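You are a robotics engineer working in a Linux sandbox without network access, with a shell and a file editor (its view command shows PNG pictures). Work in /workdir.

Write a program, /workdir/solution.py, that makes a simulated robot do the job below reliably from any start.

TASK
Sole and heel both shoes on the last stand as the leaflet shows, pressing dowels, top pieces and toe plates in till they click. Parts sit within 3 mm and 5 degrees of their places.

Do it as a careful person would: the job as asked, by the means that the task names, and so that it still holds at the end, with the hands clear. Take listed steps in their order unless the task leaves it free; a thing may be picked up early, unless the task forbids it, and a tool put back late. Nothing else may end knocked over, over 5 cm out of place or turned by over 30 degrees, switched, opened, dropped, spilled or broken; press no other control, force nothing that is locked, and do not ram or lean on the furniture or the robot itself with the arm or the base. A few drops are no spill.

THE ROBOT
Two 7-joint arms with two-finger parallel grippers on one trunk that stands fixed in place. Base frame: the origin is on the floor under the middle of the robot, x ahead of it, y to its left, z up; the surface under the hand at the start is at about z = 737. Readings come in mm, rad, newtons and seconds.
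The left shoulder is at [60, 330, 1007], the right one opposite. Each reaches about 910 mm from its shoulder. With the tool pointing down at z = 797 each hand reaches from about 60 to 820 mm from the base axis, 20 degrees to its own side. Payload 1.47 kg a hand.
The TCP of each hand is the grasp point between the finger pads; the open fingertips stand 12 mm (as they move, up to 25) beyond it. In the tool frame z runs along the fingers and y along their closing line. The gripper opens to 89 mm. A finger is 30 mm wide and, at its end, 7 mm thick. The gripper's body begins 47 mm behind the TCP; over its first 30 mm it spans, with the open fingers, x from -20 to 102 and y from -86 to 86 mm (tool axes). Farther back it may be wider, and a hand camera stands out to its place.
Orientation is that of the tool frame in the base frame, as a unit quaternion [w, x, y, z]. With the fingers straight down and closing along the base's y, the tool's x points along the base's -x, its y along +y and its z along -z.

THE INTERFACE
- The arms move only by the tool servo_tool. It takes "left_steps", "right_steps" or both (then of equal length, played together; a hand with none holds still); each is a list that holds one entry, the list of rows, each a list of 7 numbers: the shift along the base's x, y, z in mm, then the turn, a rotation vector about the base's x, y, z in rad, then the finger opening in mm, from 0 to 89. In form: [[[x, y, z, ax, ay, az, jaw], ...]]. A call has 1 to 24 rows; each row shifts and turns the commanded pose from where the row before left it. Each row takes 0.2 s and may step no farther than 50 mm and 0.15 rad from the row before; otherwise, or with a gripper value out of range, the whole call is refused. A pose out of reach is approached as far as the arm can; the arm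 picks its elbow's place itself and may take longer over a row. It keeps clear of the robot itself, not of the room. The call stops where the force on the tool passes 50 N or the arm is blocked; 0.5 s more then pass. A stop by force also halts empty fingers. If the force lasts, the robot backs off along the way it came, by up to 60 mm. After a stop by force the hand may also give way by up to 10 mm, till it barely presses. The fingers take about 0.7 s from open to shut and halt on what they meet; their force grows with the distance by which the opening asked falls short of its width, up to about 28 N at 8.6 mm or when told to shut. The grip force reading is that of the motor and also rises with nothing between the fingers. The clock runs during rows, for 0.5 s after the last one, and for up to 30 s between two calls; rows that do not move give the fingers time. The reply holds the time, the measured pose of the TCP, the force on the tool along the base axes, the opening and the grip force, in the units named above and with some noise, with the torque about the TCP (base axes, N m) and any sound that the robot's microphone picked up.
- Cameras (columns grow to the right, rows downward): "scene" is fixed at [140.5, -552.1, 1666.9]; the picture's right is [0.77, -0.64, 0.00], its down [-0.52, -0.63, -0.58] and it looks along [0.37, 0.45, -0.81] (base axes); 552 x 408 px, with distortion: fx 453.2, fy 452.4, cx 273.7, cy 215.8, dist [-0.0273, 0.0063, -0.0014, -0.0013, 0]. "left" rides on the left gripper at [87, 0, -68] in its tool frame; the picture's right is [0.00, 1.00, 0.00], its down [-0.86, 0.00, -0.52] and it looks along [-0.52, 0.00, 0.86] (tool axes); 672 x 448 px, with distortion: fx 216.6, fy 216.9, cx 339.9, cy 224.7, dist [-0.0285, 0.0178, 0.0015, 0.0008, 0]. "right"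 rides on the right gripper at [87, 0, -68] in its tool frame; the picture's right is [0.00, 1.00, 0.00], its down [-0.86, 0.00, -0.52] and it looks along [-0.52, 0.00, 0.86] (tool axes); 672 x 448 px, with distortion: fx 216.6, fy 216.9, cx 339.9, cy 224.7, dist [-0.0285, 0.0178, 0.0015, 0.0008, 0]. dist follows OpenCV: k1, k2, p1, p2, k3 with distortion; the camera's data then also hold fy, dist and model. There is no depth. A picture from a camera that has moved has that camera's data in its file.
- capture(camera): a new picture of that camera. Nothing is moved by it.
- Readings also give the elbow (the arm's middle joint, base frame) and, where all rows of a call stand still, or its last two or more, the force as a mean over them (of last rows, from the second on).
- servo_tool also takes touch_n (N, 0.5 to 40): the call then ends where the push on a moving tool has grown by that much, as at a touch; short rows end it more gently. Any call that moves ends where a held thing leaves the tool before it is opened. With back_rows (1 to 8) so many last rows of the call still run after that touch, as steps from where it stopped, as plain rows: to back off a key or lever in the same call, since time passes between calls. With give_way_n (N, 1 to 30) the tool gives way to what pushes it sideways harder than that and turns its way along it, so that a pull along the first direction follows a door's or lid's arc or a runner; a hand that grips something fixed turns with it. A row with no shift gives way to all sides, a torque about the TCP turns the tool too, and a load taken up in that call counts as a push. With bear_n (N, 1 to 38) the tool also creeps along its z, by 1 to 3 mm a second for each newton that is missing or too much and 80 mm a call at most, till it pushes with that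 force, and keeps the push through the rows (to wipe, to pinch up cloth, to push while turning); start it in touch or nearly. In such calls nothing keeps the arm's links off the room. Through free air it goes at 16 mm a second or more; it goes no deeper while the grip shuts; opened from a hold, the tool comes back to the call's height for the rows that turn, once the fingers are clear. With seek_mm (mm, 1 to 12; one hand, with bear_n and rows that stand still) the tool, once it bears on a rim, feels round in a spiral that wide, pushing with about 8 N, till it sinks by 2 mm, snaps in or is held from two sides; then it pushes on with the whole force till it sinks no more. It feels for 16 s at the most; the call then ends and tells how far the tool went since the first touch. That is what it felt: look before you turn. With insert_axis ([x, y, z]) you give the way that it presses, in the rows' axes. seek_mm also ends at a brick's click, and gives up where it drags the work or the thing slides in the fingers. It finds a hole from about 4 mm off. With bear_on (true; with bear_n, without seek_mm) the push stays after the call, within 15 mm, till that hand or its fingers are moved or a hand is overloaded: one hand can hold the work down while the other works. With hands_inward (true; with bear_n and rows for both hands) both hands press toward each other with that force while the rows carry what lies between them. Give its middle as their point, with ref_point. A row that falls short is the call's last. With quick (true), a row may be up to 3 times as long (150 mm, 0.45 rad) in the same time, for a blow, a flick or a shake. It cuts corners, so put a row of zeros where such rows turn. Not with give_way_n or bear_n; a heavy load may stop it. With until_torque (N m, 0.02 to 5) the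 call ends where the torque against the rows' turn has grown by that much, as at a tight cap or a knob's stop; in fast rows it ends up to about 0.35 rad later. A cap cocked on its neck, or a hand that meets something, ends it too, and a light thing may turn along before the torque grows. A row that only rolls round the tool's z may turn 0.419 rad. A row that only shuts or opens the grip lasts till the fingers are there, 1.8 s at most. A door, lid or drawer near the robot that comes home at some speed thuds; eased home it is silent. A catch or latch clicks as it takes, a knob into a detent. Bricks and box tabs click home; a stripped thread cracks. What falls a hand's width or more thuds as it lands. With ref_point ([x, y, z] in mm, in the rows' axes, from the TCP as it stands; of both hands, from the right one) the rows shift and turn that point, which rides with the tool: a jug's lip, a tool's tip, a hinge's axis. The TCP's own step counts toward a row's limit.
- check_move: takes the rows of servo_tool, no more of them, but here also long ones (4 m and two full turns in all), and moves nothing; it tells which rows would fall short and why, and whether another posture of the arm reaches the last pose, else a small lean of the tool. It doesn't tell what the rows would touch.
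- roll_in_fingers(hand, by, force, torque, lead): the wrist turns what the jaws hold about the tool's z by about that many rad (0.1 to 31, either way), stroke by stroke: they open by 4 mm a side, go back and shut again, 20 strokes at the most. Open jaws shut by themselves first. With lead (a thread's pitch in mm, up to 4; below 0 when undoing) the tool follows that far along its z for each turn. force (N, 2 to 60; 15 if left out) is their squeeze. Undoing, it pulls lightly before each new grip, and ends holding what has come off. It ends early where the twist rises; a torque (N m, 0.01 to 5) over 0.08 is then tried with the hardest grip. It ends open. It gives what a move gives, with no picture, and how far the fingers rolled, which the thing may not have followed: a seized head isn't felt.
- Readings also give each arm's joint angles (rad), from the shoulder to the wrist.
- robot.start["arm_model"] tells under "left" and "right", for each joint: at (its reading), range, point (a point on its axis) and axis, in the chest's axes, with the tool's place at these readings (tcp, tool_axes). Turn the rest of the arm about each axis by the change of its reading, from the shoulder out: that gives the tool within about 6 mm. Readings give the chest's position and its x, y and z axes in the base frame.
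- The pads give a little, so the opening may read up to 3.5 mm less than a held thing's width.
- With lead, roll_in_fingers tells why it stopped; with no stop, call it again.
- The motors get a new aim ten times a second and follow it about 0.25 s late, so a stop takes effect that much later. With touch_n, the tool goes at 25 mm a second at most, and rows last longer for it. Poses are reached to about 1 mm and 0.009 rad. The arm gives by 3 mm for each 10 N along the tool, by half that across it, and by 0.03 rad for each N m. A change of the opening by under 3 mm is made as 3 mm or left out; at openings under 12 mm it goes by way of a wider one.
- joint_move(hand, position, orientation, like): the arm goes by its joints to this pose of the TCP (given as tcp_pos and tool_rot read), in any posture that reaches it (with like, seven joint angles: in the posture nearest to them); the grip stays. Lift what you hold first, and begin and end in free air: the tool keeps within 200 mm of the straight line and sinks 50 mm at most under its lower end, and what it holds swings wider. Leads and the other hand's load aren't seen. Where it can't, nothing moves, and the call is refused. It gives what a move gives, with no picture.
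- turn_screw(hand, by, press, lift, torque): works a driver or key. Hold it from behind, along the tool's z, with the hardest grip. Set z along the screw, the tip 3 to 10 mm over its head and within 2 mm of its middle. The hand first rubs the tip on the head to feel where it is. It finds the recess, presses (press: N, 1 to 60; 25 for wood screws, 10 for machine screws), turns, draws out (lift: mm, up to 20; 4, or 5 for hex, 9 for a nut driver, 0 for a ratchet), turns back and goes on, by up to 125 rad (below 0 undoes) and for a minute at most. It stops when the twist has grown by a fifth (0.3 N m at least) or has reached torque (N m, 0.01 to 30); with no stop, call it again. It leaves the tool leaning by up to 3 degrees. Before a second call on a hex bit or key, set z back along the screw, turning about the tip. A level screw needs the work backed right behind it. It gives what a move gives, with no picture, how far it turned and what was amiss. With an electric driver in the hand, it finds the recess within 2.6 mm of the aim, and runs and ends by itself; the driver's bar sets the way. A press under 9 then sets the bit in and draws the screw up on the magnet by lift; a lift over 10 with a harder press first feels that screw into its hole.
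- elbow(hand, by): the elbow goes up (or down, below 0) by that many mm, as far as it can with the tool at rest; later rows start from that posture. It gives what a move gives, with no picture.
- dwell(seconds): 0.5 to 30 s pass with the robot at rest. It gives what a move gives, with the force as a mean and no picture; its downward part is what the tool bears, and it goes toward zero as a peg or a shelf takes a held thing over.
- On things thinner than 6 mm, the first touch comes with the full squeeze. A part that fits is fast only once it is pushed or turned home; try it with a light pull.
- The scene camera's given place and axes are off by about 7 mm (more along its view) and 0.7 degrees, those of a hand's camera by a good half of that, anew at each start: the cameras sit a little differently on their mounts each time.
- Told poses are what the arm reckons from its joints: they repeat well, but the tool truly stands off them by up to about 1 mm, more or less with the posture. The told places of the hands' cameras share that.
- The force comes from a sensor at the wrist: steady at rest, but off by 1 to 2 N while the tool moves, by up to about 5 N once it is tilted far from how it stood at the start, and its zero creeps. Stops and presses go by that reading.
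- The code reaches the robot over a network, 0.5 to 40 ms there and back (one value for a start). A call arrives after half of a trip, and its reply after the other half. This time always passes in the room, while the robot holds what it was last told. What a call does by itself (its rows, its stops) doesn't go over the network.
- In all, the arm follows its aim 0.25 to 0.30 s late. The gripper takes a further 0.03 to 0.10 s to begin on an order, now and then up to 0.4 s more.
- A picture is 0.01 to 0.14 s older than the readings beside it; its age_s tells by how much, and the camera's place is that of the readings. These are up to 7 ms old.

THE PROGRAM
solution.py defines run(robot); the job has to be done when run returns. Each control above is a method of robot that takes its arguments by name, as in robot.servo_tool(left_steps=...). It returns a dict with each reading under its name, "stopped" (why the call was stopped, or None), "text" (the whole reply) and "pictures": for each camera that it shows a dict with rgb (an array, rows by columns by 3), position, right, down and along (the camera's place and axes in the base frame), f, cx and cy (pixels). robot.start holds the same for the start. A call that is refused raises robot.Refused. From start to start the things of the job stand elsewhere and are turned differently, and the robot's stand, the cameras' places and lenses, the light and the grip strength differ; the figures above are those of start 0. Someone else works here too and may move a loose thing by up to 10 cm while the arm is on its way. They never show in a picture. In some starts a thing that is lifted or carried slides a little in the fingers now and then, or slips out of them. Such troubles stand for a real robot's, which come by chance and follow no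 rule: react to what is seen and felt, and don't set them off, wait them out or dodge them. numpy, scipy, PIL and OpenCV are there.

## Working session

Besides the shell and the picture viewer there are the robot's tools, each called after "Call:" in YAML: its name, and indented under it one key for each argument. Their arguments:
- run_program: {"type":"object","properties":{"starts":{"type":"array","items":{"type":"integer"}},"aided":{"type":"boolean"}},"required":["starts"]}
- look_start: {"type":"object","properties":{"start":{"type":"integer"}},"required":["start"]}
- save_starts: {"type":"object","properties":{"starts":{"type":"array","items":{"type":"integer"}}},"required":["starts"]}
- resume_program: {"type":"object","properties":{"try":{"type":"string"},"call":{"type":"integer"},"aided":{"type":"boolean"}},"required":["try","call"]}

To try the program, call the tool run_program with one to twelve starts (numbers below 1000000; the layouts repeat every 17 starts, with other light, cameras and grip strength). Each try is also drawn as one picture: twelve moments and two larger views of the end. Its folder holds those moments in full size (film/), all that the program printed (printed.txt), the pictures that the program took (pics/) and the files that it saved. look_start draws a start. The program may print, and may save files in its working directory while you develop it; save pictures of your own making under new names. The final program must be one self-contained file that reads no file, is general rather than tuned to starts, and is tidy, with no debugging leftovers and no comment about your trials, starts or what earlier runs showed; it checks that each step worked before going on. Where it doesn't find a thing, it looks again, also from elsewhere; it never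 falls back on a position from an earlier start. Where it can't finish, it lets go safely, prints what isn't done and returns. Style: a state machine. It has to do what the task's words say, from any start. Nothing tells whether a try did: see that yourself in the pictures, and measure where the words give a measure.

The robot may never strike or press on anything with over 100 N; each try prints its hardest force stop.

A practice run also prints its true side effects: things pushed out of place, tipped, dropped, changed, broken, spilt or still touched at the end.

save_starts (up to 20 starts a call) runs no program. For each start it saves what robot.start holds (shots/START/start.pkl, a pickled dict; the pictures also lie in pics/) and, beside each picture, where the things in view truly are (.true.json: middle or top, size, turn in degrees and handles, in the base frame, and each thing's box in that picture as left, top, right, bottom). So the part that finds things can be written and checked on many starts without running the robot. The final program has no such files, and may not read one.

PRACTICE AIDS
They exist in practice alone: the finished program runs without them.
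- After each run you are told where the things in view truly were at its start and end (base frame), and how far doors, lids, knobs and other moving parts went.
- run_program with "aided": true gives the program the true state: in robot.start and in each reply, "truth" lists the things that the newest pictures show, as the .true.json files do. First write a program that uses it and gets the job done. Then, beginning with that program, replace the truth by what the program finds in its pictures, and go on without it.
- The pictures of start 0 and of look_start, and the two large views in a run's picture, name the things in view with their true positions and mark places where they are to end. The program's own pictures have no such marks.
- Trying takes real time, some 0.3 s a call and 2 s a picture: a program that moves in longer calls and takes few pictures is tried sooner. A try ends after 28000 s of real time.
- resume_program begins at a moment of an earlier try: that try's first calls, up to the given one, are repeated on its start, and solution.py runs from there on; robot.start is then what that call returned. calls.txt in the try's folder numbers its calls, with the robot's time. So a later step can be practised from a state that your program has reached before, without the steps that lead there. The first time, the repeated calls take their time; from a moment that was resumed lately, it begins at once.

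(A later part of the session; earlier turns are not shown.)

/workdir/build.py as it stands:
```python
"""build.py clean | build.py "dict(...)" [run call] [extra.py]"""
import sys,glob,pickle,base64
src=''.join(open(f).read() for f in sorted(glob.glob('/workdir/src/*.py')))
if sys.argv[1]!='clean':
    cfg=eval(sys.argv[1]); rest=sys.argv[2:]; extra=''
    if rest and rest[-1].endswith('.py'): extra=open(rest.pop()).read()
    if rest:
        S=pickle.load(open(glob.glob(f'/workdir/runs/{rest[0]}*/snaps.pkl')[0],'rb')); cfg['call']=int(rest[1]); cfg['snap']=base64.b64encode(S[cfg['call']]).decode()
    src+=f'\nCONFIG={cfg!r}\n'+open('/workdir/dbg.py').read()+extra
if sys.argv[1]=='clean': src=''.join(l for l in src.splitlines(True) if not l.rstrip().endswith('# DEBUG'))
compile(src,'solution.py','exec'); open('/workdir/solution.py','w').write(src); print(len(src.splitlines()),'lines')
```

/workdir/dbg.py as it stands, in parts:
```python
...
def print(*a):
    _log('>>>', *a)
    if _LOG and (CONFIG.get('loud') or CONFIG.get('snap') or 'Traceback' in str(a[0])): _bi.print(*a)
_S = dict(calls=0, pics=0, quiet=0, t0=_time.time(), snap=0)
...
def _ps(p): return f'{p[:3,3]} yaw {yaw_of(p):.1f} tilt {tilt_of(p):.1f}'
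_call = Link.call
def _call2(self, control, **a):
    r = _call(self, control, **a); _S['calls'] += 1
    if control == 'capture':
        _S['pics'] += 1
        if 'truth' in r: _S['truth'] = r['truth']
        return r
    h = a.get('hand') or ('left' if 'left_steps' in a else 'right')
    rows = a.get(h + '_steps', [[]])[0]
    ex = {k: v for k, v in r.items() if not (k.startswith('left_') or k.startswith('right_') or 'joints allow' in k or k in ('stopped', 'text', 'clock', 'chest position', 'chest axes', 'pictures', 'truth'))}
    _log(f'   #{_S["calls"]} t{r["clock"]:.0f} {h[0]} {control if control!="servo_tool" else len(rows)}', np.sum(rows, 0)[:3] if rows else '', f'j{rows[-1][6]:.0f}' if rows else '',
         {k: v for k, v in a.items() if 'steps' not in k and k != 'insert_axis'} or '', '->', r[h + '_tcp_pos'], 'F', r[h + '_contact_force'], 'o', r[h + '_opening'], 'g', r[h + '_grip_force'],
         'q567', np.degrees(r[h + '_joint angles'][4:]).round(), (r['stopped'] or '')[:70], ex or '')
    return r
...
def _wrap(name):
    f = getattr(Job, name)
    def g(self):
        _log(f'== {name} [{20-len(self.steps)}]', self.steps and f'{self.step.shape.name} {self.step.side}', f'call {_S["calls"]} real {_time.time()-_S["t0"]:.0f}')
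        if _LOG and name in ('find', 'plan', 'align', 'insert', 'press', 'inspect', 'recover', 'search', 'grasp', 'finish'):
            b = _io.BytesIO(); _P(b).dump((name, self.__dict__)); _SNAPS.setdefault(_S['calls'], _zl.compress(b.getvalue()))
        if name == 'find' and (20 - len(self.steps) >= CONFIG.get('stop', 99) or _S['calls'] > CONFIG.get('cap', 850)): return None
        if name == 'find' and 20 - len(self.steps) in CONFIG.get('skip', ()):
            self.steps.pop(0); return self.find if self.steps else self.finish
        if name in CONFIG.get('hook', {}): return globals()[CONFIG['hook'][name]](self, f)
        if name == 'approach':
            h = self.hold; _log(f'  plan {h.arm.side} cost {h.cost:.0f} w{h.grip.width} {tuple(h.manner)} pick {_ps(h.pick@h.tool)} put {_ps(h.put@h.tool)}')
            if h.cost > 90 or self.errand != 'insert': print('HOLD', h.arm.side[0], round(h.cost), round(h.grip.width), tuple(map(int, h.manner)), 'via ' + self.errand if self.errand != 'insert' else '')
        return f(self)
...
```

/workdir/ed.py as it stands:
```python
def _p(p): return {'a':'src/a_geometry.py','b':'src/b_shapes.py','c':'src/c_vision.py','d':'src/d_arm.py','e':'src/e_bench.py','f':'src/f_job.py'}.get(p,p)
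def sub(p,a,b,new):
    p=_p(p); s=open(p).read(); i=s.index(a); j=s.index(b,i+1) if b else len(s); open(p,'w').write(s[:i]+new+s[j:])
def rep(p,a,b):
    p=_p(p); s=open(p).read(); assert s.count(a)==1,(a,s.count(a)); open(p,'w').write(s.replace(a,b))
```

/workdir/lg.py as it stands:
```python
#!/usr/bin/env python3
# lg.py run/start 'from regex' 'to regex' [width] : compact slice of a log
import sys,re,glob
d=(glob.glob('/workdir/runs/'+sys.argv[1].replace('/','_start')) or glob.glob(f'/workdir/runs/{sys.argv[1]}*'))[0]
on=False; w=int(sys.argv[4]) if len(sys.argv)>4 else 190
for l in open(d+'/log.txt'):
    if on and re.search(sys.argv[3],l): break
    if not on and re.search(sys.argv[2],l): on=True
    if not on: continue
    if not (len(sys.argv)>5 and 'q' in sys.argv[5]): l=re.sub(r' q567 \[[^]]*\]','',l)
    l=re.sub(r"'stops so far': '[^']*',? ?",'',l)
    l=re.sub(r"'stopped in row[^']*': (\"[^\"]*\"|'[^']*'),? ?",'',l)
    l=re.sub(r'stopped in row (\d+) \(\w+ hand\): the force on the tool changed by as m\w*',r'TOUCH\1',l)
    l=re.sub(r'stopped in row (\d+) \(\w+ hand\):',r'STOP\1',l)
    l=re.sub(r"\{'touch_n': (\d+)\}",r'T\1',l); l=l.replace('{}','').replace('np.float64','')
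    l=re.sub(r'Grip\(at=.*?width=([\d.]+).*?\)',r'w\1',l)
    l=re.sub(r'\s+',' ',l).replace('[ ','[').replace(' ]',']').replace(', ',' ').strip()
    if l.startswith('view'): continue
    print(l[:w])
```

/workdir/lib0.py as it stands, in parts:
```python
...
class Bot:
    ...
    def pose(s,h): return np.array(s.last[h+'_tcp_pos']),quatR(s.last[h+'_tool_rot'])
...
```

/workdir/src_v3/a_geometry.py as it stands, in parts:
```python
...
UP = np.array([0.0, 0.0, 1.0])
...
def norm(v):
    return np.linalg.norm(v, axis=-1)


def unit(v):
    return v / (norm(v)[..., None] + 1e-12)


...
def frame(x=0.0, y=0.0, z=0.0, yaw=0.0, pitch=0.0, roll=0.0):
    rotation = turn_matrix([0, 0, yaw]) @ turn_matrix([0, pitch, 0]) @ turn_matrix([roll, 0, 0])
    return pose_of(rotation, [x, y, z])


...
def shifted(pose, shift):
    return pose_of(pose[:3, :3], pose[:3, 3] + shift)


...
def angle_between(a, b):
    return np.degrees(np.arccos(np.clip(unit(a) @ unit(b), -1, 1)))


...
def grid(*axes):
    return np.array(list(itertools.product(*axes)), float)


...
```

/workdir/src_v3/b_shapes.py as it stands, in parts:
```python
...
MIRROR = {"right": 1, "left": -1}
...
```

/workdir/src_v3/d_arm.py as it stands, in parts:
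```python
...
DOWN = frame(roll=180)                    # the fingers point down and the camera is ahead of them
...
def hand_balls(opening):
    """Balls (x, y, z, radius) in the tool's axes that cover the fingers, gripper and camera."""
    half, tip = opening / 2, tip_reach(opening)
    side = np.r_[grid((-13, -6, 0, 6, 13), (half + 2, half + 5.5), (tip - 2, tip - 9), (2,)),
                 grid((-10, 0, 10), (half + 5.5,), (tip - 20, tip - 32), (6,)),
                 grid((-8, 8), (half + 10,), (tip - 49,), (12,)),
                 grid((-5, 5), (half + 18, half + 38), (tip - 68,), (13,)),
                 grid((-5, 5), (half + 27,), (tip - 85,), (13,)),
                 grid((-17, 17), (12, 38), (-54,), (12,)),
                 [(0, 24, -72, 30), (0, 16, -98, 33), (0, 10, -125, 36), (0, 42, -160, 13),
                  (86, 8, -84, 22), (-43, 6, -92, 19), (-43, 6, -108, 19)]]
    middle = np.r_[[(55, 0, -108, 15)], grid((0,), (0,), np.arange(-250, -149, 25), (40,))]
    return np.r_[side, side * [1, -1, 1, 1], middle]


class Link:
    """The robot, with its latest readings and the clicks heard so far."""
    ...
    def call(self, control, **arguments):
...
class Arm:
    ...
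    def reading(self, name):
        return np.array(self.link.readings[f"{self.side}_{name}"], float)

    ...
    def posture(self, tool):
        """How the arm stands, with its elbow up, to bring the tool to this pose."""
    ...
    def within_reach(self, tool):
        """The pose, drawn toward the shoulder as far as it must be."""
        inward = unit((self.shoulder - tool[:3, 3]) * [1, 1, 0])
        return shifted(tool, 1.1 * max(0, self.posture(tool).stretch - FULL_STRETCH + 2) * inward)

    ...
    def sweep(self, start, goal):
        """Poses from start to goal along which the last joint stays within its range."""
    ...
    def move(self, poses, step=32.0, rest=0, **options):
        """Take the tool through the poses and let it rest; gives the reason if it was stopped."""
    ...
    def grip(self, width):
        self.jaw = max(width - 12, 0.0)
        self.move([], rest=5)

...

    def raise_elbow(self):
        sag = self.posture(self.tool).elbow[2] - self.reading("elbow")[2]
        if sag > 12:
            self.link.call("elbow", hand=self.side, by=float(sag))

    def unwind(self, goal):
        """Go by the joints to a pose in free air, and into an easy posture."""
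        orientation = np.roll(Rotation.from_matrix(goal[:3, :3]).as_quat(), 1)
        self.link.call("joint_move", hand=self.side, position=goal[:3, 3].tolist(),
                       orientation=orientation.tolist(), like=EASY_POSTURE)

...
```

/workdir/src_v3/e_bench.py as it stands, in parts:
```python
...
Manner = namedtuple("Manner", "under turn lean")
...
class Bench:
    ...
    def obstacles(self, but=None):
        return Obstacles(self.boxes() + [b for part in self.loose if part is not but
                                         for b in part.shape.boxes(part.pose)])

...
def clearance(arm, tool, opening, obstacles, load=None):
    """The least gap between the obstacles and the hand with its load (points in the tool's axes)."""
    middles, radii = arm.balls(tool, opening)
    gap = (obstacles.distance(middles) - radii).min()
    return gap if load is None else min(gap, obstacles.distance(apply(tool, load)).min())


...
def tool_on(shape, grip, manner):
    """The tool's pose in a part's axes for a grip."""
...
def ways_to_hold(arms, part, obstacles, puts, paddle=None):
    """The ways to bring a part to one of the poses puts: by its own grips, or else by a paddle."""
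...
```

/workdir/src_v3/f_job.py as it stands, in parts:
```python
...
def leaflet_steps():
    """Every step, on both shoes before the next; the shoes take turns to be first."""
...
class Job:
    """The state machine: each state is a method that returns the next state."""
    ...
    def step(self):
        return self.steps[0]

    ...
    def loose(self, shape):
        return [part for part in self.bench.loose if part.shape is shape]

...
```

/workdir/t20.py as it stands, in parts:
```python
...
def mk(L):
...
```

View /workdir/v/a.png

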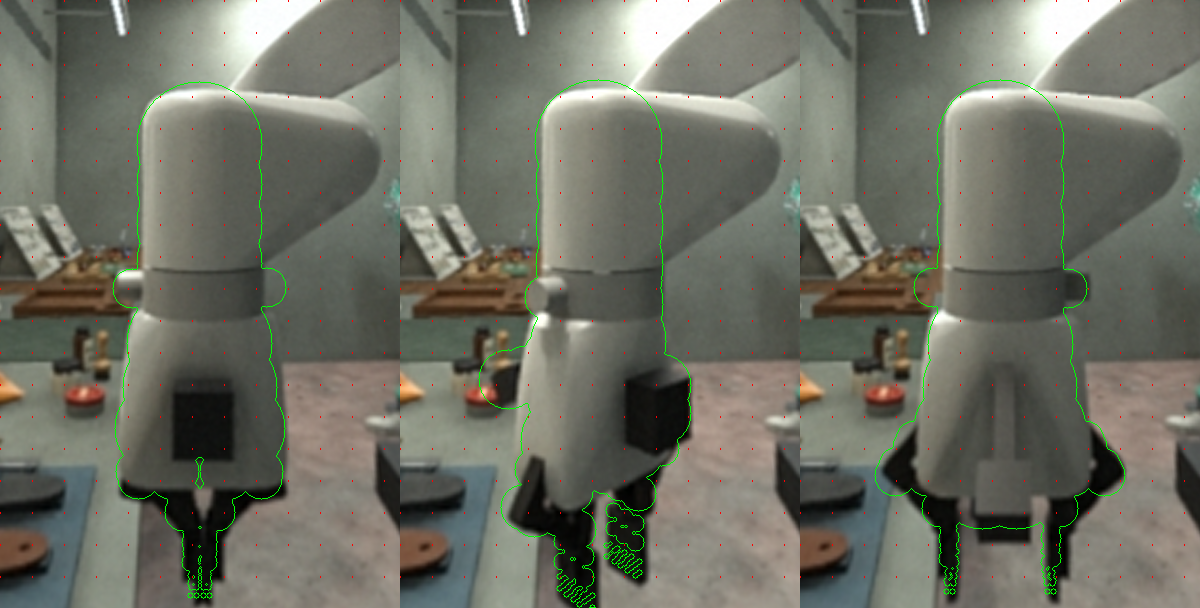

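```bash
cd /workdir && python3 - <<'E'
from ed import *
rep('d',"""                 grid((-5, 5), (half + 18, half + 38), (tip - 68,), (13,)),
                 grid((-5, 5), (half + 27,), (tip - 85,), (13,)),
""","""                 grid((-9, 9), (half + 24, half + 37.5), (tip - 65,), (9,)),
                 grid((-5, 5), (half + 27,), (tip - 82,), (13,)),
""")
E
cat > t39.py <<'E'
from t20 import *
for L in (1,4,7,8,9,11,13,15):
    job=mk(L); all_=leaflet_steps()
    for i in (8,9):
        job.steps=all_[i:]; sh=job.step.shape; p=job.loose(sh)[0]
        job.bench.loose=[q for q in job.bench.loose if q.shape.name not in('shank','cork filler','dowel')]
        ob=job.bench.obstacles(p); o=[]
        H=sorted(ways_to_hold(job.arms.values(),p,ob,[job.entry]),key=lambda h:h.cost)
        arm=job.arms[job.step.side]
        for g in sh.grips:
            o.append([round(max(clearance(arm,shifted(p.pose@tool_on(sh,g,Manner(False,t,l)),2.5*UP),g.width+8,ob) for t in (0,180)),1) for l in (-8,0,8)])
        print(L,job.step.side,o,[(h.arm.side[0],round(h.cost),h.grip.width,tuple(map(int,h.manner))) for h in H[:2]])
E
time python3 t39.py | sed 's/np.float64//g'; ./lg.py 028/9 'approach \[9\]' 'carry \[9\]' 170 | head -50
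```

```text
>>> 1 left [[(7.2), (4.3), (7.2)], [(6.3), (4.1), (4.5)], [(13.8), (11.5), (13.8)]] [('l', 40, 54.5, (0, 0, 0)), ('l', 40, 54.5, (0, 0, 8))]
>>> 1 right [[(-6.1), (-6.2), (-6.1)], [(-4.2), (-4.3), (-4.2)], [(-16.1), (-18.6), (-16.1)]] []
>>> 4 left [[(17.6), (14.3), (17.6)], [(13.7), (13.4), (13.7)], [(-11.6), (-16.3), (-11.6)]] [('l', 64, 54.5, (0, 0, 8)), ('l', 64, 54.5, (0, 0, 16))]
>>> 4 right [[(0.6), (-0.2), (0.6)], [(-0.0), (-1.0), (-0.0)], [(-7.0), (-4.3), (-7.0)]] [('r', 81, 54.5, (0, 0, 16)), ('r', 84, 54.5, (0, 0, 8))]
>>> 7 left [[(-1.7), (-2.9), (-1.7)], [(4.4), (3.6), (4.4)], [(-19.0), (-20.1), (-19.0)]] [('l', 104, 53.0, (0, 0, 0)), ('l', 119, 53.0, (0, 0, 8))]
>>> 7 right [[(17.6), (14.3), (17.6)], [(13.7), (13.4), (13.7)], [(1.4), (1.2), (1.4)]] [('r', 61, 54.5, (0, 0, 16)), ('r', 62, 54.5, (0, 0, 8))]
>>> 8 left [[(6.5), (4.3), (6.5)], [(4.5), (3.1), (4.5)], [(6.7), (3.5), (6.7)]] []
>>> 8 right [[(17.6), (14.3), (17.6)], [(13.7), (13.4), (13.7)], [(28.3), (26.9), (28.3)]] [('r', 66, 54.5, (0, 0, 8)), ('r', 69, 54.5, (0, 0, 0))]
>>> 9 left [[(11.4), (9.2), (11.4)], [(13.7), (13.4), (13.7)], [(-25.1), (-25.3), (-25.1)]] [('l', 55, 54.5, (0, 0, 0)), ('l', 59, 54.5, (0, 0, 8))]
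>>> 9 right [[(-1.6), (-1.8), (-1.6)], [(-0.3), (-0.5), (-0.3)], [(-13.5), (-13.9), (-13.5)]] [('r', 106, 54.5, (0, 0, 16)), ('r', 113, 54.5, (0, 0, 24))]
>>> 11 left [[(0.3), (-0.9), (0.3)], [(4.8), (4.0), (4.8)], [(-4.4), (-5.4), (-4.4)]] [('l', 100, 53.0, (0, 0, 0)), ('l', 114, 53.0, (0, 0, 8))]
>>> 11 right [[(15.1), (14.3), (15.1)], [(13.7), (13.4), (13.7)], [(-6.4), (-5.6), (-6.4)]] [('r', 55, 54.5, (0, 0, 16)), ('r', 60, 54.5, (0, 0, 8))]
>>> 13 left [[(-4.1), (-4.3), (-4.1)], [(-1.4), (-1.6), (-1.4)], [(-21.9), (-22.2), (-21.9)]] [('l', 125, 53.0, (0, 0, -8)), ('r', 159, 53.0, (0, 0, -8))]
>>> 13 right [[(0.8), (0.6), (0.8)], [(3.5), (3.4), (3.5)], [(-15.1), (-15.3), (-15.1)]] [('r', 87, 54.5, (0, 0, 8)), ('r', 93, 54.5, (0, 0, 16))]
>>> 15 left [[(9.2), (8.9), (9.2)], [(13.7), (13.4), (13.7)], [(-4.5), (-4.3), (-4.5)]] [('l', 57, 53.0, (0, 0, 0)), ('l', 62, 54.5, (0, 0, 8))]
>>> 15 right [[(-0.6), (-0.7), (-0.6)], [(1.7), (1.6), (1.7)], [(-15.0), (-17.1), (-15.0)]] [('r', 105, 54.5, (0, 0, 8)), ('r', 110, 54.5, (0, 0, 16))]
== approach [9] sole right call 251 real 494
plan right cost 83 w54.5 (False 0 8) pick [515.43 -114.38 787.67] yaw -6.9 tilt 176.5 put [534.17 -10.34 899.18] yaw -4.4 tilt 176.5
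#252 t501 r 15 [91.42 166.89 -191.49] j62 -> [460.5 -162.7 839.3] F [-0.3 0.4 0.0] o 61.9 g 0.1
fit sole v[47] q0.95 s0.61 [451.11 -109.5 764.91] yaw -6.8 tilt 0.6 d [0.05 0.06 -1.51] [-0.55 0.22 0.12]
#254 t504 r 7 [53.94 48.81 -33.5] j62 -> [514.5 -115.1 806.2] F [-0.7 -2.1 0.5] o 61.9 g 0.1
fit sole v[47 48] q0.97 s0.69 [451. -109.51 765.21] yaw -7.0 tilt 1.0 d [-0.15 -0.29 0.54] [-0.42 -0.08 -0.18]
fit sole v[47 48] q0.95 s0.69 [451.01 -109.69 765.31] yaw -6.9 tilt 0.1 d [0.02 -0.16 0.07] [-0.08 0.06 0.06]
== grasp [9] sole right call 255 real 498
#256 t505 r 6 [0.91 0.33 -19.38] j62 T5 -> [514.5 -114.4 802.8] F [-1.7 -0.9 1.2] o 61.9 g 0.2 TOUCH3
#257 t507 r 5 [0. 0. 0.] j42 -> [514.6 -114.9 802.5] F [-0.2 0.6 -0.3] o 42.2 g 0.0
>>> Setback: the grip has missed
== recover [9] sole right call 257 real 499
#258 t509 r 6 [0. 0. 0.] j62 -> [514.6 -115.8 802.1] F [-0.3 -1.9 -1.2] o 61.9 g 0.1
#259 t510 r 4 [0. 0. 21.6] j62 -> [514.8 -115.0 824.2] F [-0.3 0.5 -0.3] o 62.6 g 0.0
== find [9] sole right call 259 real 501
== search [9] sole right call 259 real 501
#260 t512 r 7 [4.63 -5.94 38.03] j89 -> [519.6 -121.1 862.2] F [-0.5 0.5 -0.2] o 88.7 g 0.1
#262 t518 r 23 [23.35 -28.53 1.43] j89 -> [543.5 -149.3 864.4] F [-0.5 0.4 -0.4] o 88.7 g 0.1
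locate sole v[49 50] 0.9s [451.71 -109.78 765.77] yaw -6.9 tilt 0.0
== find [9] sole right call 263 real 506
== plan [9] sole right call 263 real 506
== approach [9] sole right call 263 real 506
plan right cost 94 w53.0 (False 0 0) pick [487.57 -113.11 782.58] yaw -6.9 tilt 180.0 put [504.78 -10.27 894.08] yaw -4.5 tilt 180.0
>>> HOLD r 94 53 (0 0 0)
#264 t523 r 17 [-107.2 -13.03 -26.82] j61 -> [436.2 -162.0 836.8] F [-0.3 0.5 -0.4] o 60.9 g 0.0
fit sole v[51] q0.96 s0.55 [450.89 -109.42 764.88] yaw -6.9 tilt 0.3 d [-0.8 0.4 -1.07] [-0.23 0.13 0.01]
#266 t525 r 7 [50.64 49.4 -35.57] j61 -> [486.9 -112.9 801.1] F [-0.2 0.2 -0.5] o 60.9 g 0.0
fit sole v[51 52] q0.97 s0.60 [450.98 -109.8 765.45] yaw -7.0 tilt 0.5 d [0.07 -0.49 0.65] [-0.31 -0. -0.07]
fit sole v[51 52] q0.97 s0.60 [450.95 -109.89 765.48] yaw -6.9 tilt 0.1 d [-0.03 -0.08 0.02] [-0.06 0.08 0.03]
== grasp [9] sole right call 267 real 510
#268 t527 r 6 [-0.05 -0.44 -18.9] j61 T5 -> [487.0 -113.2 782.6] F [-0.3 0.3 -0.4] o 60.9 g 0.0
#269 t528 r 5 [0. 0. 0.] j41 -> [487.0 -113.2 782.6] F [-0.1 0.4 -0.4] o 53.0 g 27.6
#270 t530 r 4 [0.17 0.02 30.35] j41 -> [486.6 -113.3 813.1] F [-0.3 0.4 -1.2] o 53.0 g 27.7
real	0m4.771s
user	0m4.869s
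sys	0m0.056s
```

```bash
cd /workdir && python3 - <<'E'
from ed import *
rep('dbg.py',"""'q567', np.degrees(r[h + '_joint angles'][4:]).round(),""","""'q567', np.degrees(r[h + '_joint angles']).round(), _elb(h),""")
rep('dbg.py',"""_call = Link.call
""","""def _elb(h):
    a = _S.get('job') and _S['job'].arms[h]
    if not a: return ''
    p = a.posture(a.tool); al = unit(p.wrist - a.shoulder); e = a.reading('elbow') - a.shoulder; e = e - (e @ al) * al; up = unit(UP - al[2] * al)
    return f'E{np.degrees(np.arctan2(e @ np.cross(up, al), e @ up)) * MIRROR[h]:.0f}/{norm(a.reading("elbow") - p.elbow):.0f}/{p.stretch:.0f}'
_call = Link.call
""")
rep('dbg.py',"""    def g(self):
""","""    def g(self):
        _S['job'] = self
""")
E
./lg.py 028/16 'call 45[0-9]' 'call 47[0-9]' 170 q| cut -c1-190 | head -50;  ./lg.py 028/4 'call 19[0-9]' 'call 21[0-9]' 170 q| cut -c1-190 | head -50
```

```text
== inspect [17] top piece right call 450 real 802
fit top piece v[86] q0.89 s1.00 [345.15 -141.86 897.32] yaw -0.1 tilt 0.1 d [-0.81 0.2 0.38] [-0.01 -0.02 0.12]
fit sole v[86] q0.82 s0.49 [346.12 -142.26 870.07] yaw -0.3 tilt 0.1 d [0.83 0.02 0.27] [0.01 -0.08 0.52]
>>> seen 0.89 [-0.94 0.46 0.26] [0.04 -0.02 0.18]
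== press [17] top piece right call 451 real 803
#452 t839 r 5 [8.35 4.66 2.16] j0 -> [359.6 -142.6 935.7] F [0.2 -0.2 0.3] o 0.0 g 21.4 q567 [3. 58. -60.]
#453 t842 r 11 [0.36 0.21 -20.11] j0 T4 -> [360.0 -142.2 921.5] F [0.1 -0.1 0.7] o 0.0 g 21.9 q567 [3. 55. -60.] TOUCH10
>>> before -0.1
#454 t843 r 3 [0. 0. 14.] j0 -> [360.1 -142.4 935.6] F [0.1 -0.1 0.0] o 0.0 g 21.1 q567 [3. 58. -60.]
== next_step [17] top piece right call 454 real 806
== find [18] toe plate right call 454 real 806
== search [18] toe plate right call 454 real 806
#455 t847 r 16 [9.9 -187.5 94.84] j0 -> [369.3 -329.8 1030.6] F [0.0 -0.2 -0.1] o 0.0 g 20.8 q567 [1. 77. -2.]
#456 t852 l 21 [333.37 15.37 -201.37] j89 -> [703.5 347.0 826.4] F [1.0 0.3 0.0] o 88.8 g 0.0 q567 [23. 41. -82.]
#458 t857 l 23 [-0.44 -46.62 1.44] j89 -> [702.9 301.0 829.7] F [0.2 0.6 -0.3] o 88.8 g 0.0 q567 [31. 44. 50.]
locate toe plate v[87 88] 0.4s [710.41 314.25 756.08] yaw -173.5 tilt 0.0
== find [18] toe plate right call 459 real 815
== plan [18] toe plate right call 459 real 815
#460 t863 l 21 [-332.9 29.1 200.74] j89 -> [444.2 323.2 983.6] F [0.7 0.3 -0.1] o 88.8 g 0.1 q567 [-25. 68. 37.] STOP18 the arm was blocked (forearm on somethi {'the left
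>>> Setback: STOP18 the arm was blocked (forearm on something outside); the commanded pose is now the measured one
== recover [18] toe plate right call 460 real 818
== find [18] toe plate right call 460 real 818
== plan [18] toe plate right call 460 real 818
#461 t865 l 4 [-74.2 6.9 46.84] j89 -> [428.5 323.9 993.8] F [0.4 0.0 -0.3] o 88.8 g 0.1 q567 [-24. 70. 33.] STOP3 the arm was blocked (forearm on somethin {'the left for
>>> Setback: STOP3 the arm was blocked (forearm on something outside); the commanded pose is now the measured one
== recover [18] toe plate right call 461 real 819
== find [18] toe plate right call 461 real 819
== plan [18] toe plate right call 461 real 819
== approach [18] toe plate right call 461 real 820
plan left cost 97 w20.9 (False 0 0) pick [709.42 314.13 775.36] yaw 96.5 tilt 180.0 put [555.04 -148.52 913.72] yaw -90.8 tilt 180.0
>>> HOLD l 97 21 (0 0 0)
#462 t870 l 21 [340.55 -48.22 -163.44] j34 -> [768.9 275.8 830.6] F [0.6 -0.2 0.5] o 33.6 g 0.2 q567 [37. 79. 90.] {'stops so far': 2}
#463 t871 l elbow {'hand': 'left' 'by': 15.174901618135436} -> [768.7 275.9 829.8] F [0.7 0.2 -0.2] o 33.6 g 0.1 q567 [26. 77. 93.] {'stops so far': 2}
fit toe plate v[89] q0.94 s1.00 [709.23 313.89 755.3] yaw -173.3 tilt 0.7 d [-1.16 -0.37 -0.79] [-0.26 -0.62 0.2]
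#465 t873 l 7 [-60.89 38.04 -35.23] j34 -> [707.7 313.5 794.5] F [0.7 0.1 -0.1] o 33.6 g 0.1 q567 [23. 57. 86.] {'stops so far': 2}
fit toe plate v[89 90] q0.92 s1.00 [710.4 314.24 758.26] yaw -174.0 tilt 5.1 d [1.21 0.54 2.93] [4.98 -1.2 -0.64]
fit toe plate v[89 90] q0.90 s1.00 [710.37 314.84 757.23] yaw -173.6 tilt 0.0 d [-0.1 0.43 -0.99] [0.01 -0.01 0.32]
== grasp [18] toe plate right call 466 real 825
#467 t875 l 6 [1.63 1.05 -18.02] j34 T5 -> [709.7 314.9 775.8] F [0.7 0.3 0.1] o 33.6 g 0.0 q567 [23. 56. 85.] {'stops so far': 2}
#468 t876 l 3 [-0.2 -0.11 0.42] j34 T5 -> [709.4 314.9 776.5] F [0.7 0.5 0.2] o 33.6 g 0.0 q567 [23. 57. 85.] {'stops so far': 2}
#469 t878 l 5 [0. 0. 0.] j9 -> [709.4 314.7 776.6] F [0.7 0.5 0.4] o 21.2 g 27.8 q567 [23. 57. 85.] {'stops so far': 2}
#470 t879 l 4 [0.03 -0.02 30.09] j9 -> [709.3 315.2 807.0] F [0.2 0.0 -0.1] o 21.2 g 28.2 q567 [22. 60. 85.] {'stops so far': 2}
== recover [6] dowel left call 192 real 416
== find [6] dowel left call 192 real 416
== search [6] dowel left call 192 real 416
#193 t390 l 7 [-34.26 9.65 33.15] j89 -> [366.2 42.2 945.6] F [0.6 -0.8 0.0] o 88.7 g 0.0 q567 [-0. 36. 50.]
#195 t395 l 19 [28.03 24. 1.65] j89 -> [395.5 65.3 948.3] F [0.4 -0.5 -0.3] o 88.7 g 0.0 q567 [5. 39. -61.]
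locate dowel v[40 41] 0.1s
== find [6] dowel left call 196 real 420
== search [6] dowel left call 196 real 420
#197 t398 l 10 [-44.28 -43.78 -72.73] j89 -> [350.5 20.9 874.4] F [1.0 -0.8 0.3] o 88.7 g 0.0 q567 [-26. 35. -82.]
#199 t402 l 20 [-37.11 -14.08 -70.58] j89 -> [313.1 6.9 804.6] F [1.4 -1.0 -0.4] o 88.7 g 0.1 q567 [-77. 60. -137.]
locate dowel v[42 43] 0.4s
== find [6] dowel left call 200 real 425
== search [6] dowel left call 200 real 425
#201 t407 l 17 [-17.08 -26.21 94.31] j89 -> [295.8 -18.9 899.5] F [1.5 -0.7 -0.2] o 88.7 g 0.0 q567 [-32. 59. -86.]
#203 t410 l 10 [-18.77 60.23 -7.62] j89 -> [276.6 41.7 892.0] F [1.1 -1.1 -0.4] o 88.7 g 0.0 q567 [-47. 46. -124.]
locate dowel v[44 45] 0.5s
== find [6] dowel left call 204 real 430
== search [6] dowel left call 204 real 430
#205 t416 l 24 [141.72 160.46 -17.89] j89 -> [418.2 201.7 874.0] F [1.1 -0.8 -0.5] o 88.7 g 0.1 q567 [-34. 2. -30.]
#206 t421 l 24 [79.54 90.06 -10.04] j89 -> [497.2 291.3 864.3] F [0.3 -1.3 -0.3] o 88.7 g 0.2 q567 [0. 3. -45.]
#207 t424 l 9 [98.34 111.34 -12.42] j89 -> [586.1 393.2 851.3] F [0.1 -0.7 -0.3] o 88.7 g 0.1 q567 [10. 21. -54.] STOP9 the arm was blocked (forearm on somethin {'the lef
>>> Setback: STOP9 the arm was blocked (forearm on something outside); the commanded pose is now the measured one
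== recover [6] dowel left call 207 real 437
== find [6] dowel left call 207 real 437
== search [6] dowel left call 207 real 437
#208 t428 l 17 [-216.2 -63.1 167.54] j89 -> [370.5 331.2 1019.6] F [0.7 -0.8 -0.1] o 88.7 g 0.1 q567 [-13. 76. 12.] {'hardest press of base trunk or arm so far': '36 N' }
#209 t432 r 15 [125.69 -97.87 -150.43] j89 -> [496.2 -427.4 870.4] F [-0.5 0.1 0.4] o 88.7 g 0.0 q567 [-17. 41. 95.] {'hardest press of base trunk or arm so far': '36 N' 
#211 t438 r 24 [-11.08 -39.69 -1.09] j89 -> [483.9 -468.4 870.3] F [0.0 -0.1 -0.3] o 88.7 g 0.1 q567 [14. 41. -82.] {'hardest press of base trunk or arm so far': '36 N' }
#212 t439 r 3 [-0.92 -3.31 -0.09] j89 -> [483.1 -472.0 870.1] F [0.0 -0.2 -0.3] o 88.7 g 0.1 q567 [17. 41. -96.] {'hardest press of base trunk or arm so far': '36 N' }
locate dowel v[46 47] 0.2s
```

```bash
cd /workdir && python3 - <<'E'
from ed import *
sub('d','    def raise_elbow(self):','    def unwind(self, goal):','''    def raise_elbow(self):
        """Bring the elbow back over the arm where it has swung out to a side."""
        posture, elbow = self.posture(self.tool), self.reading("elbow")
        planes = np.cross([elbow, posture.elbow] - self.shoulder, posture.wrist - self.shoulder)
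        if angle_between(*planes) > 14:
            self.link.call("elbow", hand=self.side, by=float(posture.elbow[2] - elbow[2] + 5))

''')
E
cat > x8.py <<'E'
def _run(robot):
    job=Job(robot); _S['job']=job; l=job.arms['left']
    def go(goal,n=3,fix=False):
        P=l.sweep(l.tool,goal)
        for i in range(0,len(P),n):
            l.move(P[i:i+n])
            if fix: l.raise_elbow()
        print('-')
    rest=frame(370,300,1020)@DOWN
    for fix in (False,True):
        go(rest,9)
        go(l.within_reach(frame(760,250,900,80,-10)@DOWN),4,fix)
        go(l.within_reach(frame(760,200,900,-60,-15)@DOWN),4,fix)
        go(frame(500,200,1000)@DOWN,3,fix)
        l.raise_elbow()
    go(frame(300,40,930,-100,-30)@DOWN,4,True)
    go(frame(580,300,900,30,20)@DOWN,4,True)
    go(rest,4,True)
E
python3 build.py "dict()" x8.py
```

```text
1879 lines
```

Call:
run_program:
  starts: [16]

```text
start 16: the program ran to its end; ended at 61 s after 31 calls; force stops 3, the hardest at 60 N; side effects: none; picture: runs/032_start16/film.png
truly, at the start (base frame, mm): steel shank middle [377.0, -506.0, 760.0], turned -1.0 degrees; cork filler middle [446.0, -445.0, 760.0], turned -1.0 degrees; leather sole middle [448.0, -258.0, 769.0], turned -1.0 degrees; dark heel lift middle [345.0, -356.0, 762.0], turned -1.0 degrees; pale heel lift middle [545.0, -361.0, 762.0], turned -1.0 degrees; dark heel lift middle [445.0, -358.0, 762.0], turned -1.0 degrees; steel shank middle [484.0, 384.0, 760.0], turned -12.0 degrees; cork filler middle [537.0, 309.0, 760.0], turned -12.0 degrees; leather sole middle [628.0, -34.0, 746.0], turned -16.0 degrees; dark heel lift middle [419.0, 245.0, 762.0], turned -12.0 degrees; pale heel lift middle [615.0, 205.0,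 762.0], turned -12.0 degrees; dark heel lift middle [517.0, 225.0, 762.0], turned -12.0 degrees; heel dowel middle [470.0, -507.0, 770.0], turned -1.0 degrees; heel dowel middle [515.0, -508.0, 770.0], turned -1.0 degrees; rubber top piece middle [343.0, -444.0, 763.0], turned -1.0 degrees; toe plate middle [329.0, -582.0, 749.0], turned -113.0 degrees
truly, at the end (base frame, mm): steel shank middle [377.0, -506.0, 760.0], turned -1.0 degrees; cork filler middle [446.0, -445.0, 760.0], turned -1.0 degrees; leather sole middle [448.0, -258.0, 769.0], turned -1.0 degrees; dark heel lift middle [345.0, -356.0, 762.0], turned -1.0 degrees; pale heel lift middle [545.0, -361.0, 762.0], turned -1.0 degrees; dark heel lift middle [445.0, -358.0, 762.0], turned -1.0 degrees; steel shank middle [484.0, 384.0, 760.0], turned -12.0 degrees; cork filler middle [537.0, 309.0, 760.0], turned -12.0 degrees; leather sole middle [628.0, -34.0, 746.0], turned -16.0 degrees; dark heel lift middle [419.0, 245.0, 762.0], turned -12.0 degrees; pale heel lift middle [615.0, 205.0, 762.0], turned -12.0 degrees; dark heel lift middle [517.0, 225.0, 762.0], turned -12.0 degrees; heel dowel middle [470.0, -507.0, 770.0], turned -1.0 degrees; heel dowel middle [515.0, -508.0, 770.0], turned -1.0 degrees; rubber top piece middle [343.0, -444.0, 763.0], turned -1.0 degrees; toe plate middle [329.0, -582.0, 749.0], turned -113.0 degrees
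```

```bash
cd /workdir && ./lg.py 032 '.' 'zzz' 220 q | sed 's/F \[[^]]*\] o [0-9.]* g [0-9.]*//' | cut -c1-150
```

```text
#1 t5 l 24 [-16.08 212.72 -46.72] j89 -> [373.3 248.1 1033.2]  q567 [7. -31. 6. 134. 3. 76. -26.] E4/19/368
#2 t6 l 3 [-2.01 26.59 -5.84] j89 -> [370.7 274.6 1027.4]  q567 [2. -32. 6. 136. 3. 76. -13.] E5/22/358
#3 t8 l 3 [-2.01 26.59 -5.84] j89 -> [369.3 300.9 1021.5]  q567 [-3. -34. 7. 138. 4. 75. 1.] E5/24/351
>>> -
#4 t10 l 8 [140.19 -17.47 -42.68] j89 -> [509.5 283.3 979.1]  q567 [-8. -4. 15. 119. -3. 65. 35.] E1/5/435
#5 t12 l 8 [140.89 -18.37 -44.18] j89 -> [650.5 264.9 934.5]  q567 [-1. 26. 13. 89. -14. 67. 72.] E-6/19/545
#6 t14 l 6 [105.67 -13.78 -33.14] j89 -> [755.4 251.4 900.8]  q567 [8. 56. 5. 44. -15. 80. 93.] E-5/5/638
>>> -
#7 t16 l 8 [0.33 -17.66 0.51] j89 -> [755.5 239.5 901.0]  q567 [-1. 49. 16. 58. -15. 70. 44.] E-14/24/619
#8 t18 l 8 [1.67 -18.69 -0.29] j89 -> [752.9 253.8 895.2]  q567 [-9. 45. 23. 69. -15. 61. 29.] E-18/40/599 STOP5 the force on the tool passed its limi
#9 t20 l 11 [7.1 -53.8 4.8] j89 -> [758.6 220.4 904.9]  q567 [-11. 47. 31. 67. -19. 61. -8.] E-25/53/602 STOP7 the force on the tool passed its limit 
>>> -
#10 t22 l 6 [-110.83 -8.74 40.76] j89 -> [647.7 213.1 945.5]  q567 [-16. 24. 32. 94. -12. 59. 5.] E-15/48/528
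#11 t23 l 6 [-110.83 -8.74 40.76] j89 -> [536.1 203.8 986.3]  q567 [-18. 3. 33. 111. -1. 65. 13.] E-2/8/468
#12 t24 l 2 [-36.94 -2.91 13.59] j89 -> [499.2 200.5 1000.0]  q567 [-18. -4. 33. 115. 2. 68. 15.] E3/12/450
>>> -
#13 t27 l 10 [-130. 100. 20.] j89 -> [369.4 300.2 1019.3]  q567 [-19. -35. 20. 138. 11. 76. -6.] E15/71/350
>>> -
#14 t29 l 8 [140.25 -17.92 -44.08] j89 -> [510.6 281.7 976.4]  q567 [-27. -4. 34. 119. -2. 65. 35.] E2/10/436
#15 t31 l 8 [140.85 -18.12 -43.38] j89 -> [650.4 264.3 932.1]  q567 [-16. 29. 32. 88. -24. 69. 78.] E-17/50/545
#16 t32 l elbow {'hand': 'left' 'by': 11.753030144487639} -> [650.6 263.3 932.8]  q567 [2. 26. 9. 89. -12. 66. 71.] E-4/12/545
#17 t34 l 6 [105.64 -13.59 -32.54] j89 -> [756.3 249.5 900.0]  q567 [9. 57. 2. 42. -12. 81. 92.] E-2/3/639
>>> -
#18 t36 l 8 [0.91 -18.87 0.] j89 -> [756.3 237.7 897.8]  q567 [1. 49. 13. 58. -12. 69. 43.] E-11/19/618
#19 t38 l 8 [1.35 -18. 0.] j89 -> [752.9 250.4 893.9]  q567 [-5. 44. 17. 69. -10. 60. 29.] E-14/30/598 STOP5 the force on the tool passed its limit a
#20 t41 l 12 [7.1 -50.4 6.1] j89 -> [760.1 202.7 904.3]  q567 [-12. 50. 33. 65. -17. 61. -46.] E-29/57/607
#21 t42 l elbow {'hand': 'left' 'by': 17.522230796485246} -> [759.2 202.0 903.6]  q567 [3. 45. 7. 65. 6. 60. -56.] E-6/12/606
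>>> -
#22 t44 l 6 [-111.89 1.14 44.91] j89 -> [647.5 204.4 948.8]  q567 [10. 21. 1. 94. 4. 59. -26.] E-1/2/530
#23 t46 l 6 [-111.09 -0.86 41.31] j89 -> [536.0 203.3 989.3]  q567 [15. 3. 0. 110. -0. 66. 5.] E-0/0/471
#24 t47 l 2 [-37.03 -0.29 13.77] j89 -> [498.9 203.8 1003.4]  q567 [16. -3. 1. 114. -1. 70. 15.] E-0/0/457
>>> -
#25 t49 l 11 [-114.76 -89.8 -38.54] j89 -> [384.5 113.6 965.4]  q567 [26. -19. 0. 138. 17. 57. -44.] E0/1/352
#26 t51 l 6 [-85.24 -70.2 -31.46] j89 -> [299.9 43.8 934.2]  q567 [43. -27. -3. 155. 36. 41. -86.] E-2/8/270
>>> -
#27 t54 l 10 [111.94 106.28 -9.48] j89 -> [412.1 150.0 924.9]  q567 [24. -10. -7. 136. 24. 58. -41.] E-1/6/361
#28 t56 l 8 [112.04 102.48 -13.68] j89 -> [523.5 252.5 911.2]  q567 [16. 15. -14. 107. 17. 75. 0.] E4/16/483
#29 t57 l 4 [56.02 51.24 -6.84] j89 -> [579.2 303.4 903.3]  q567 [13. 30. -18. 87. 16. 85. 19.] E10/30/548
>>> -
#30 t60 l 8 [-140.27 1.13 81.1] j89 -> [439.1 304.2 985.0]  q567 [20. -12. -16. 125. -1. 74. 14.] E-4/18/408
#31 t61 l 4 [-69.73 -1.13 38.9] j89 -> [369.5 302.7 1023.7]  q567 [23. -34. -13. 137. -9. 77. 12.] E-10/45/356
>>> -
>>> calls 31 pics 0 real 31
```

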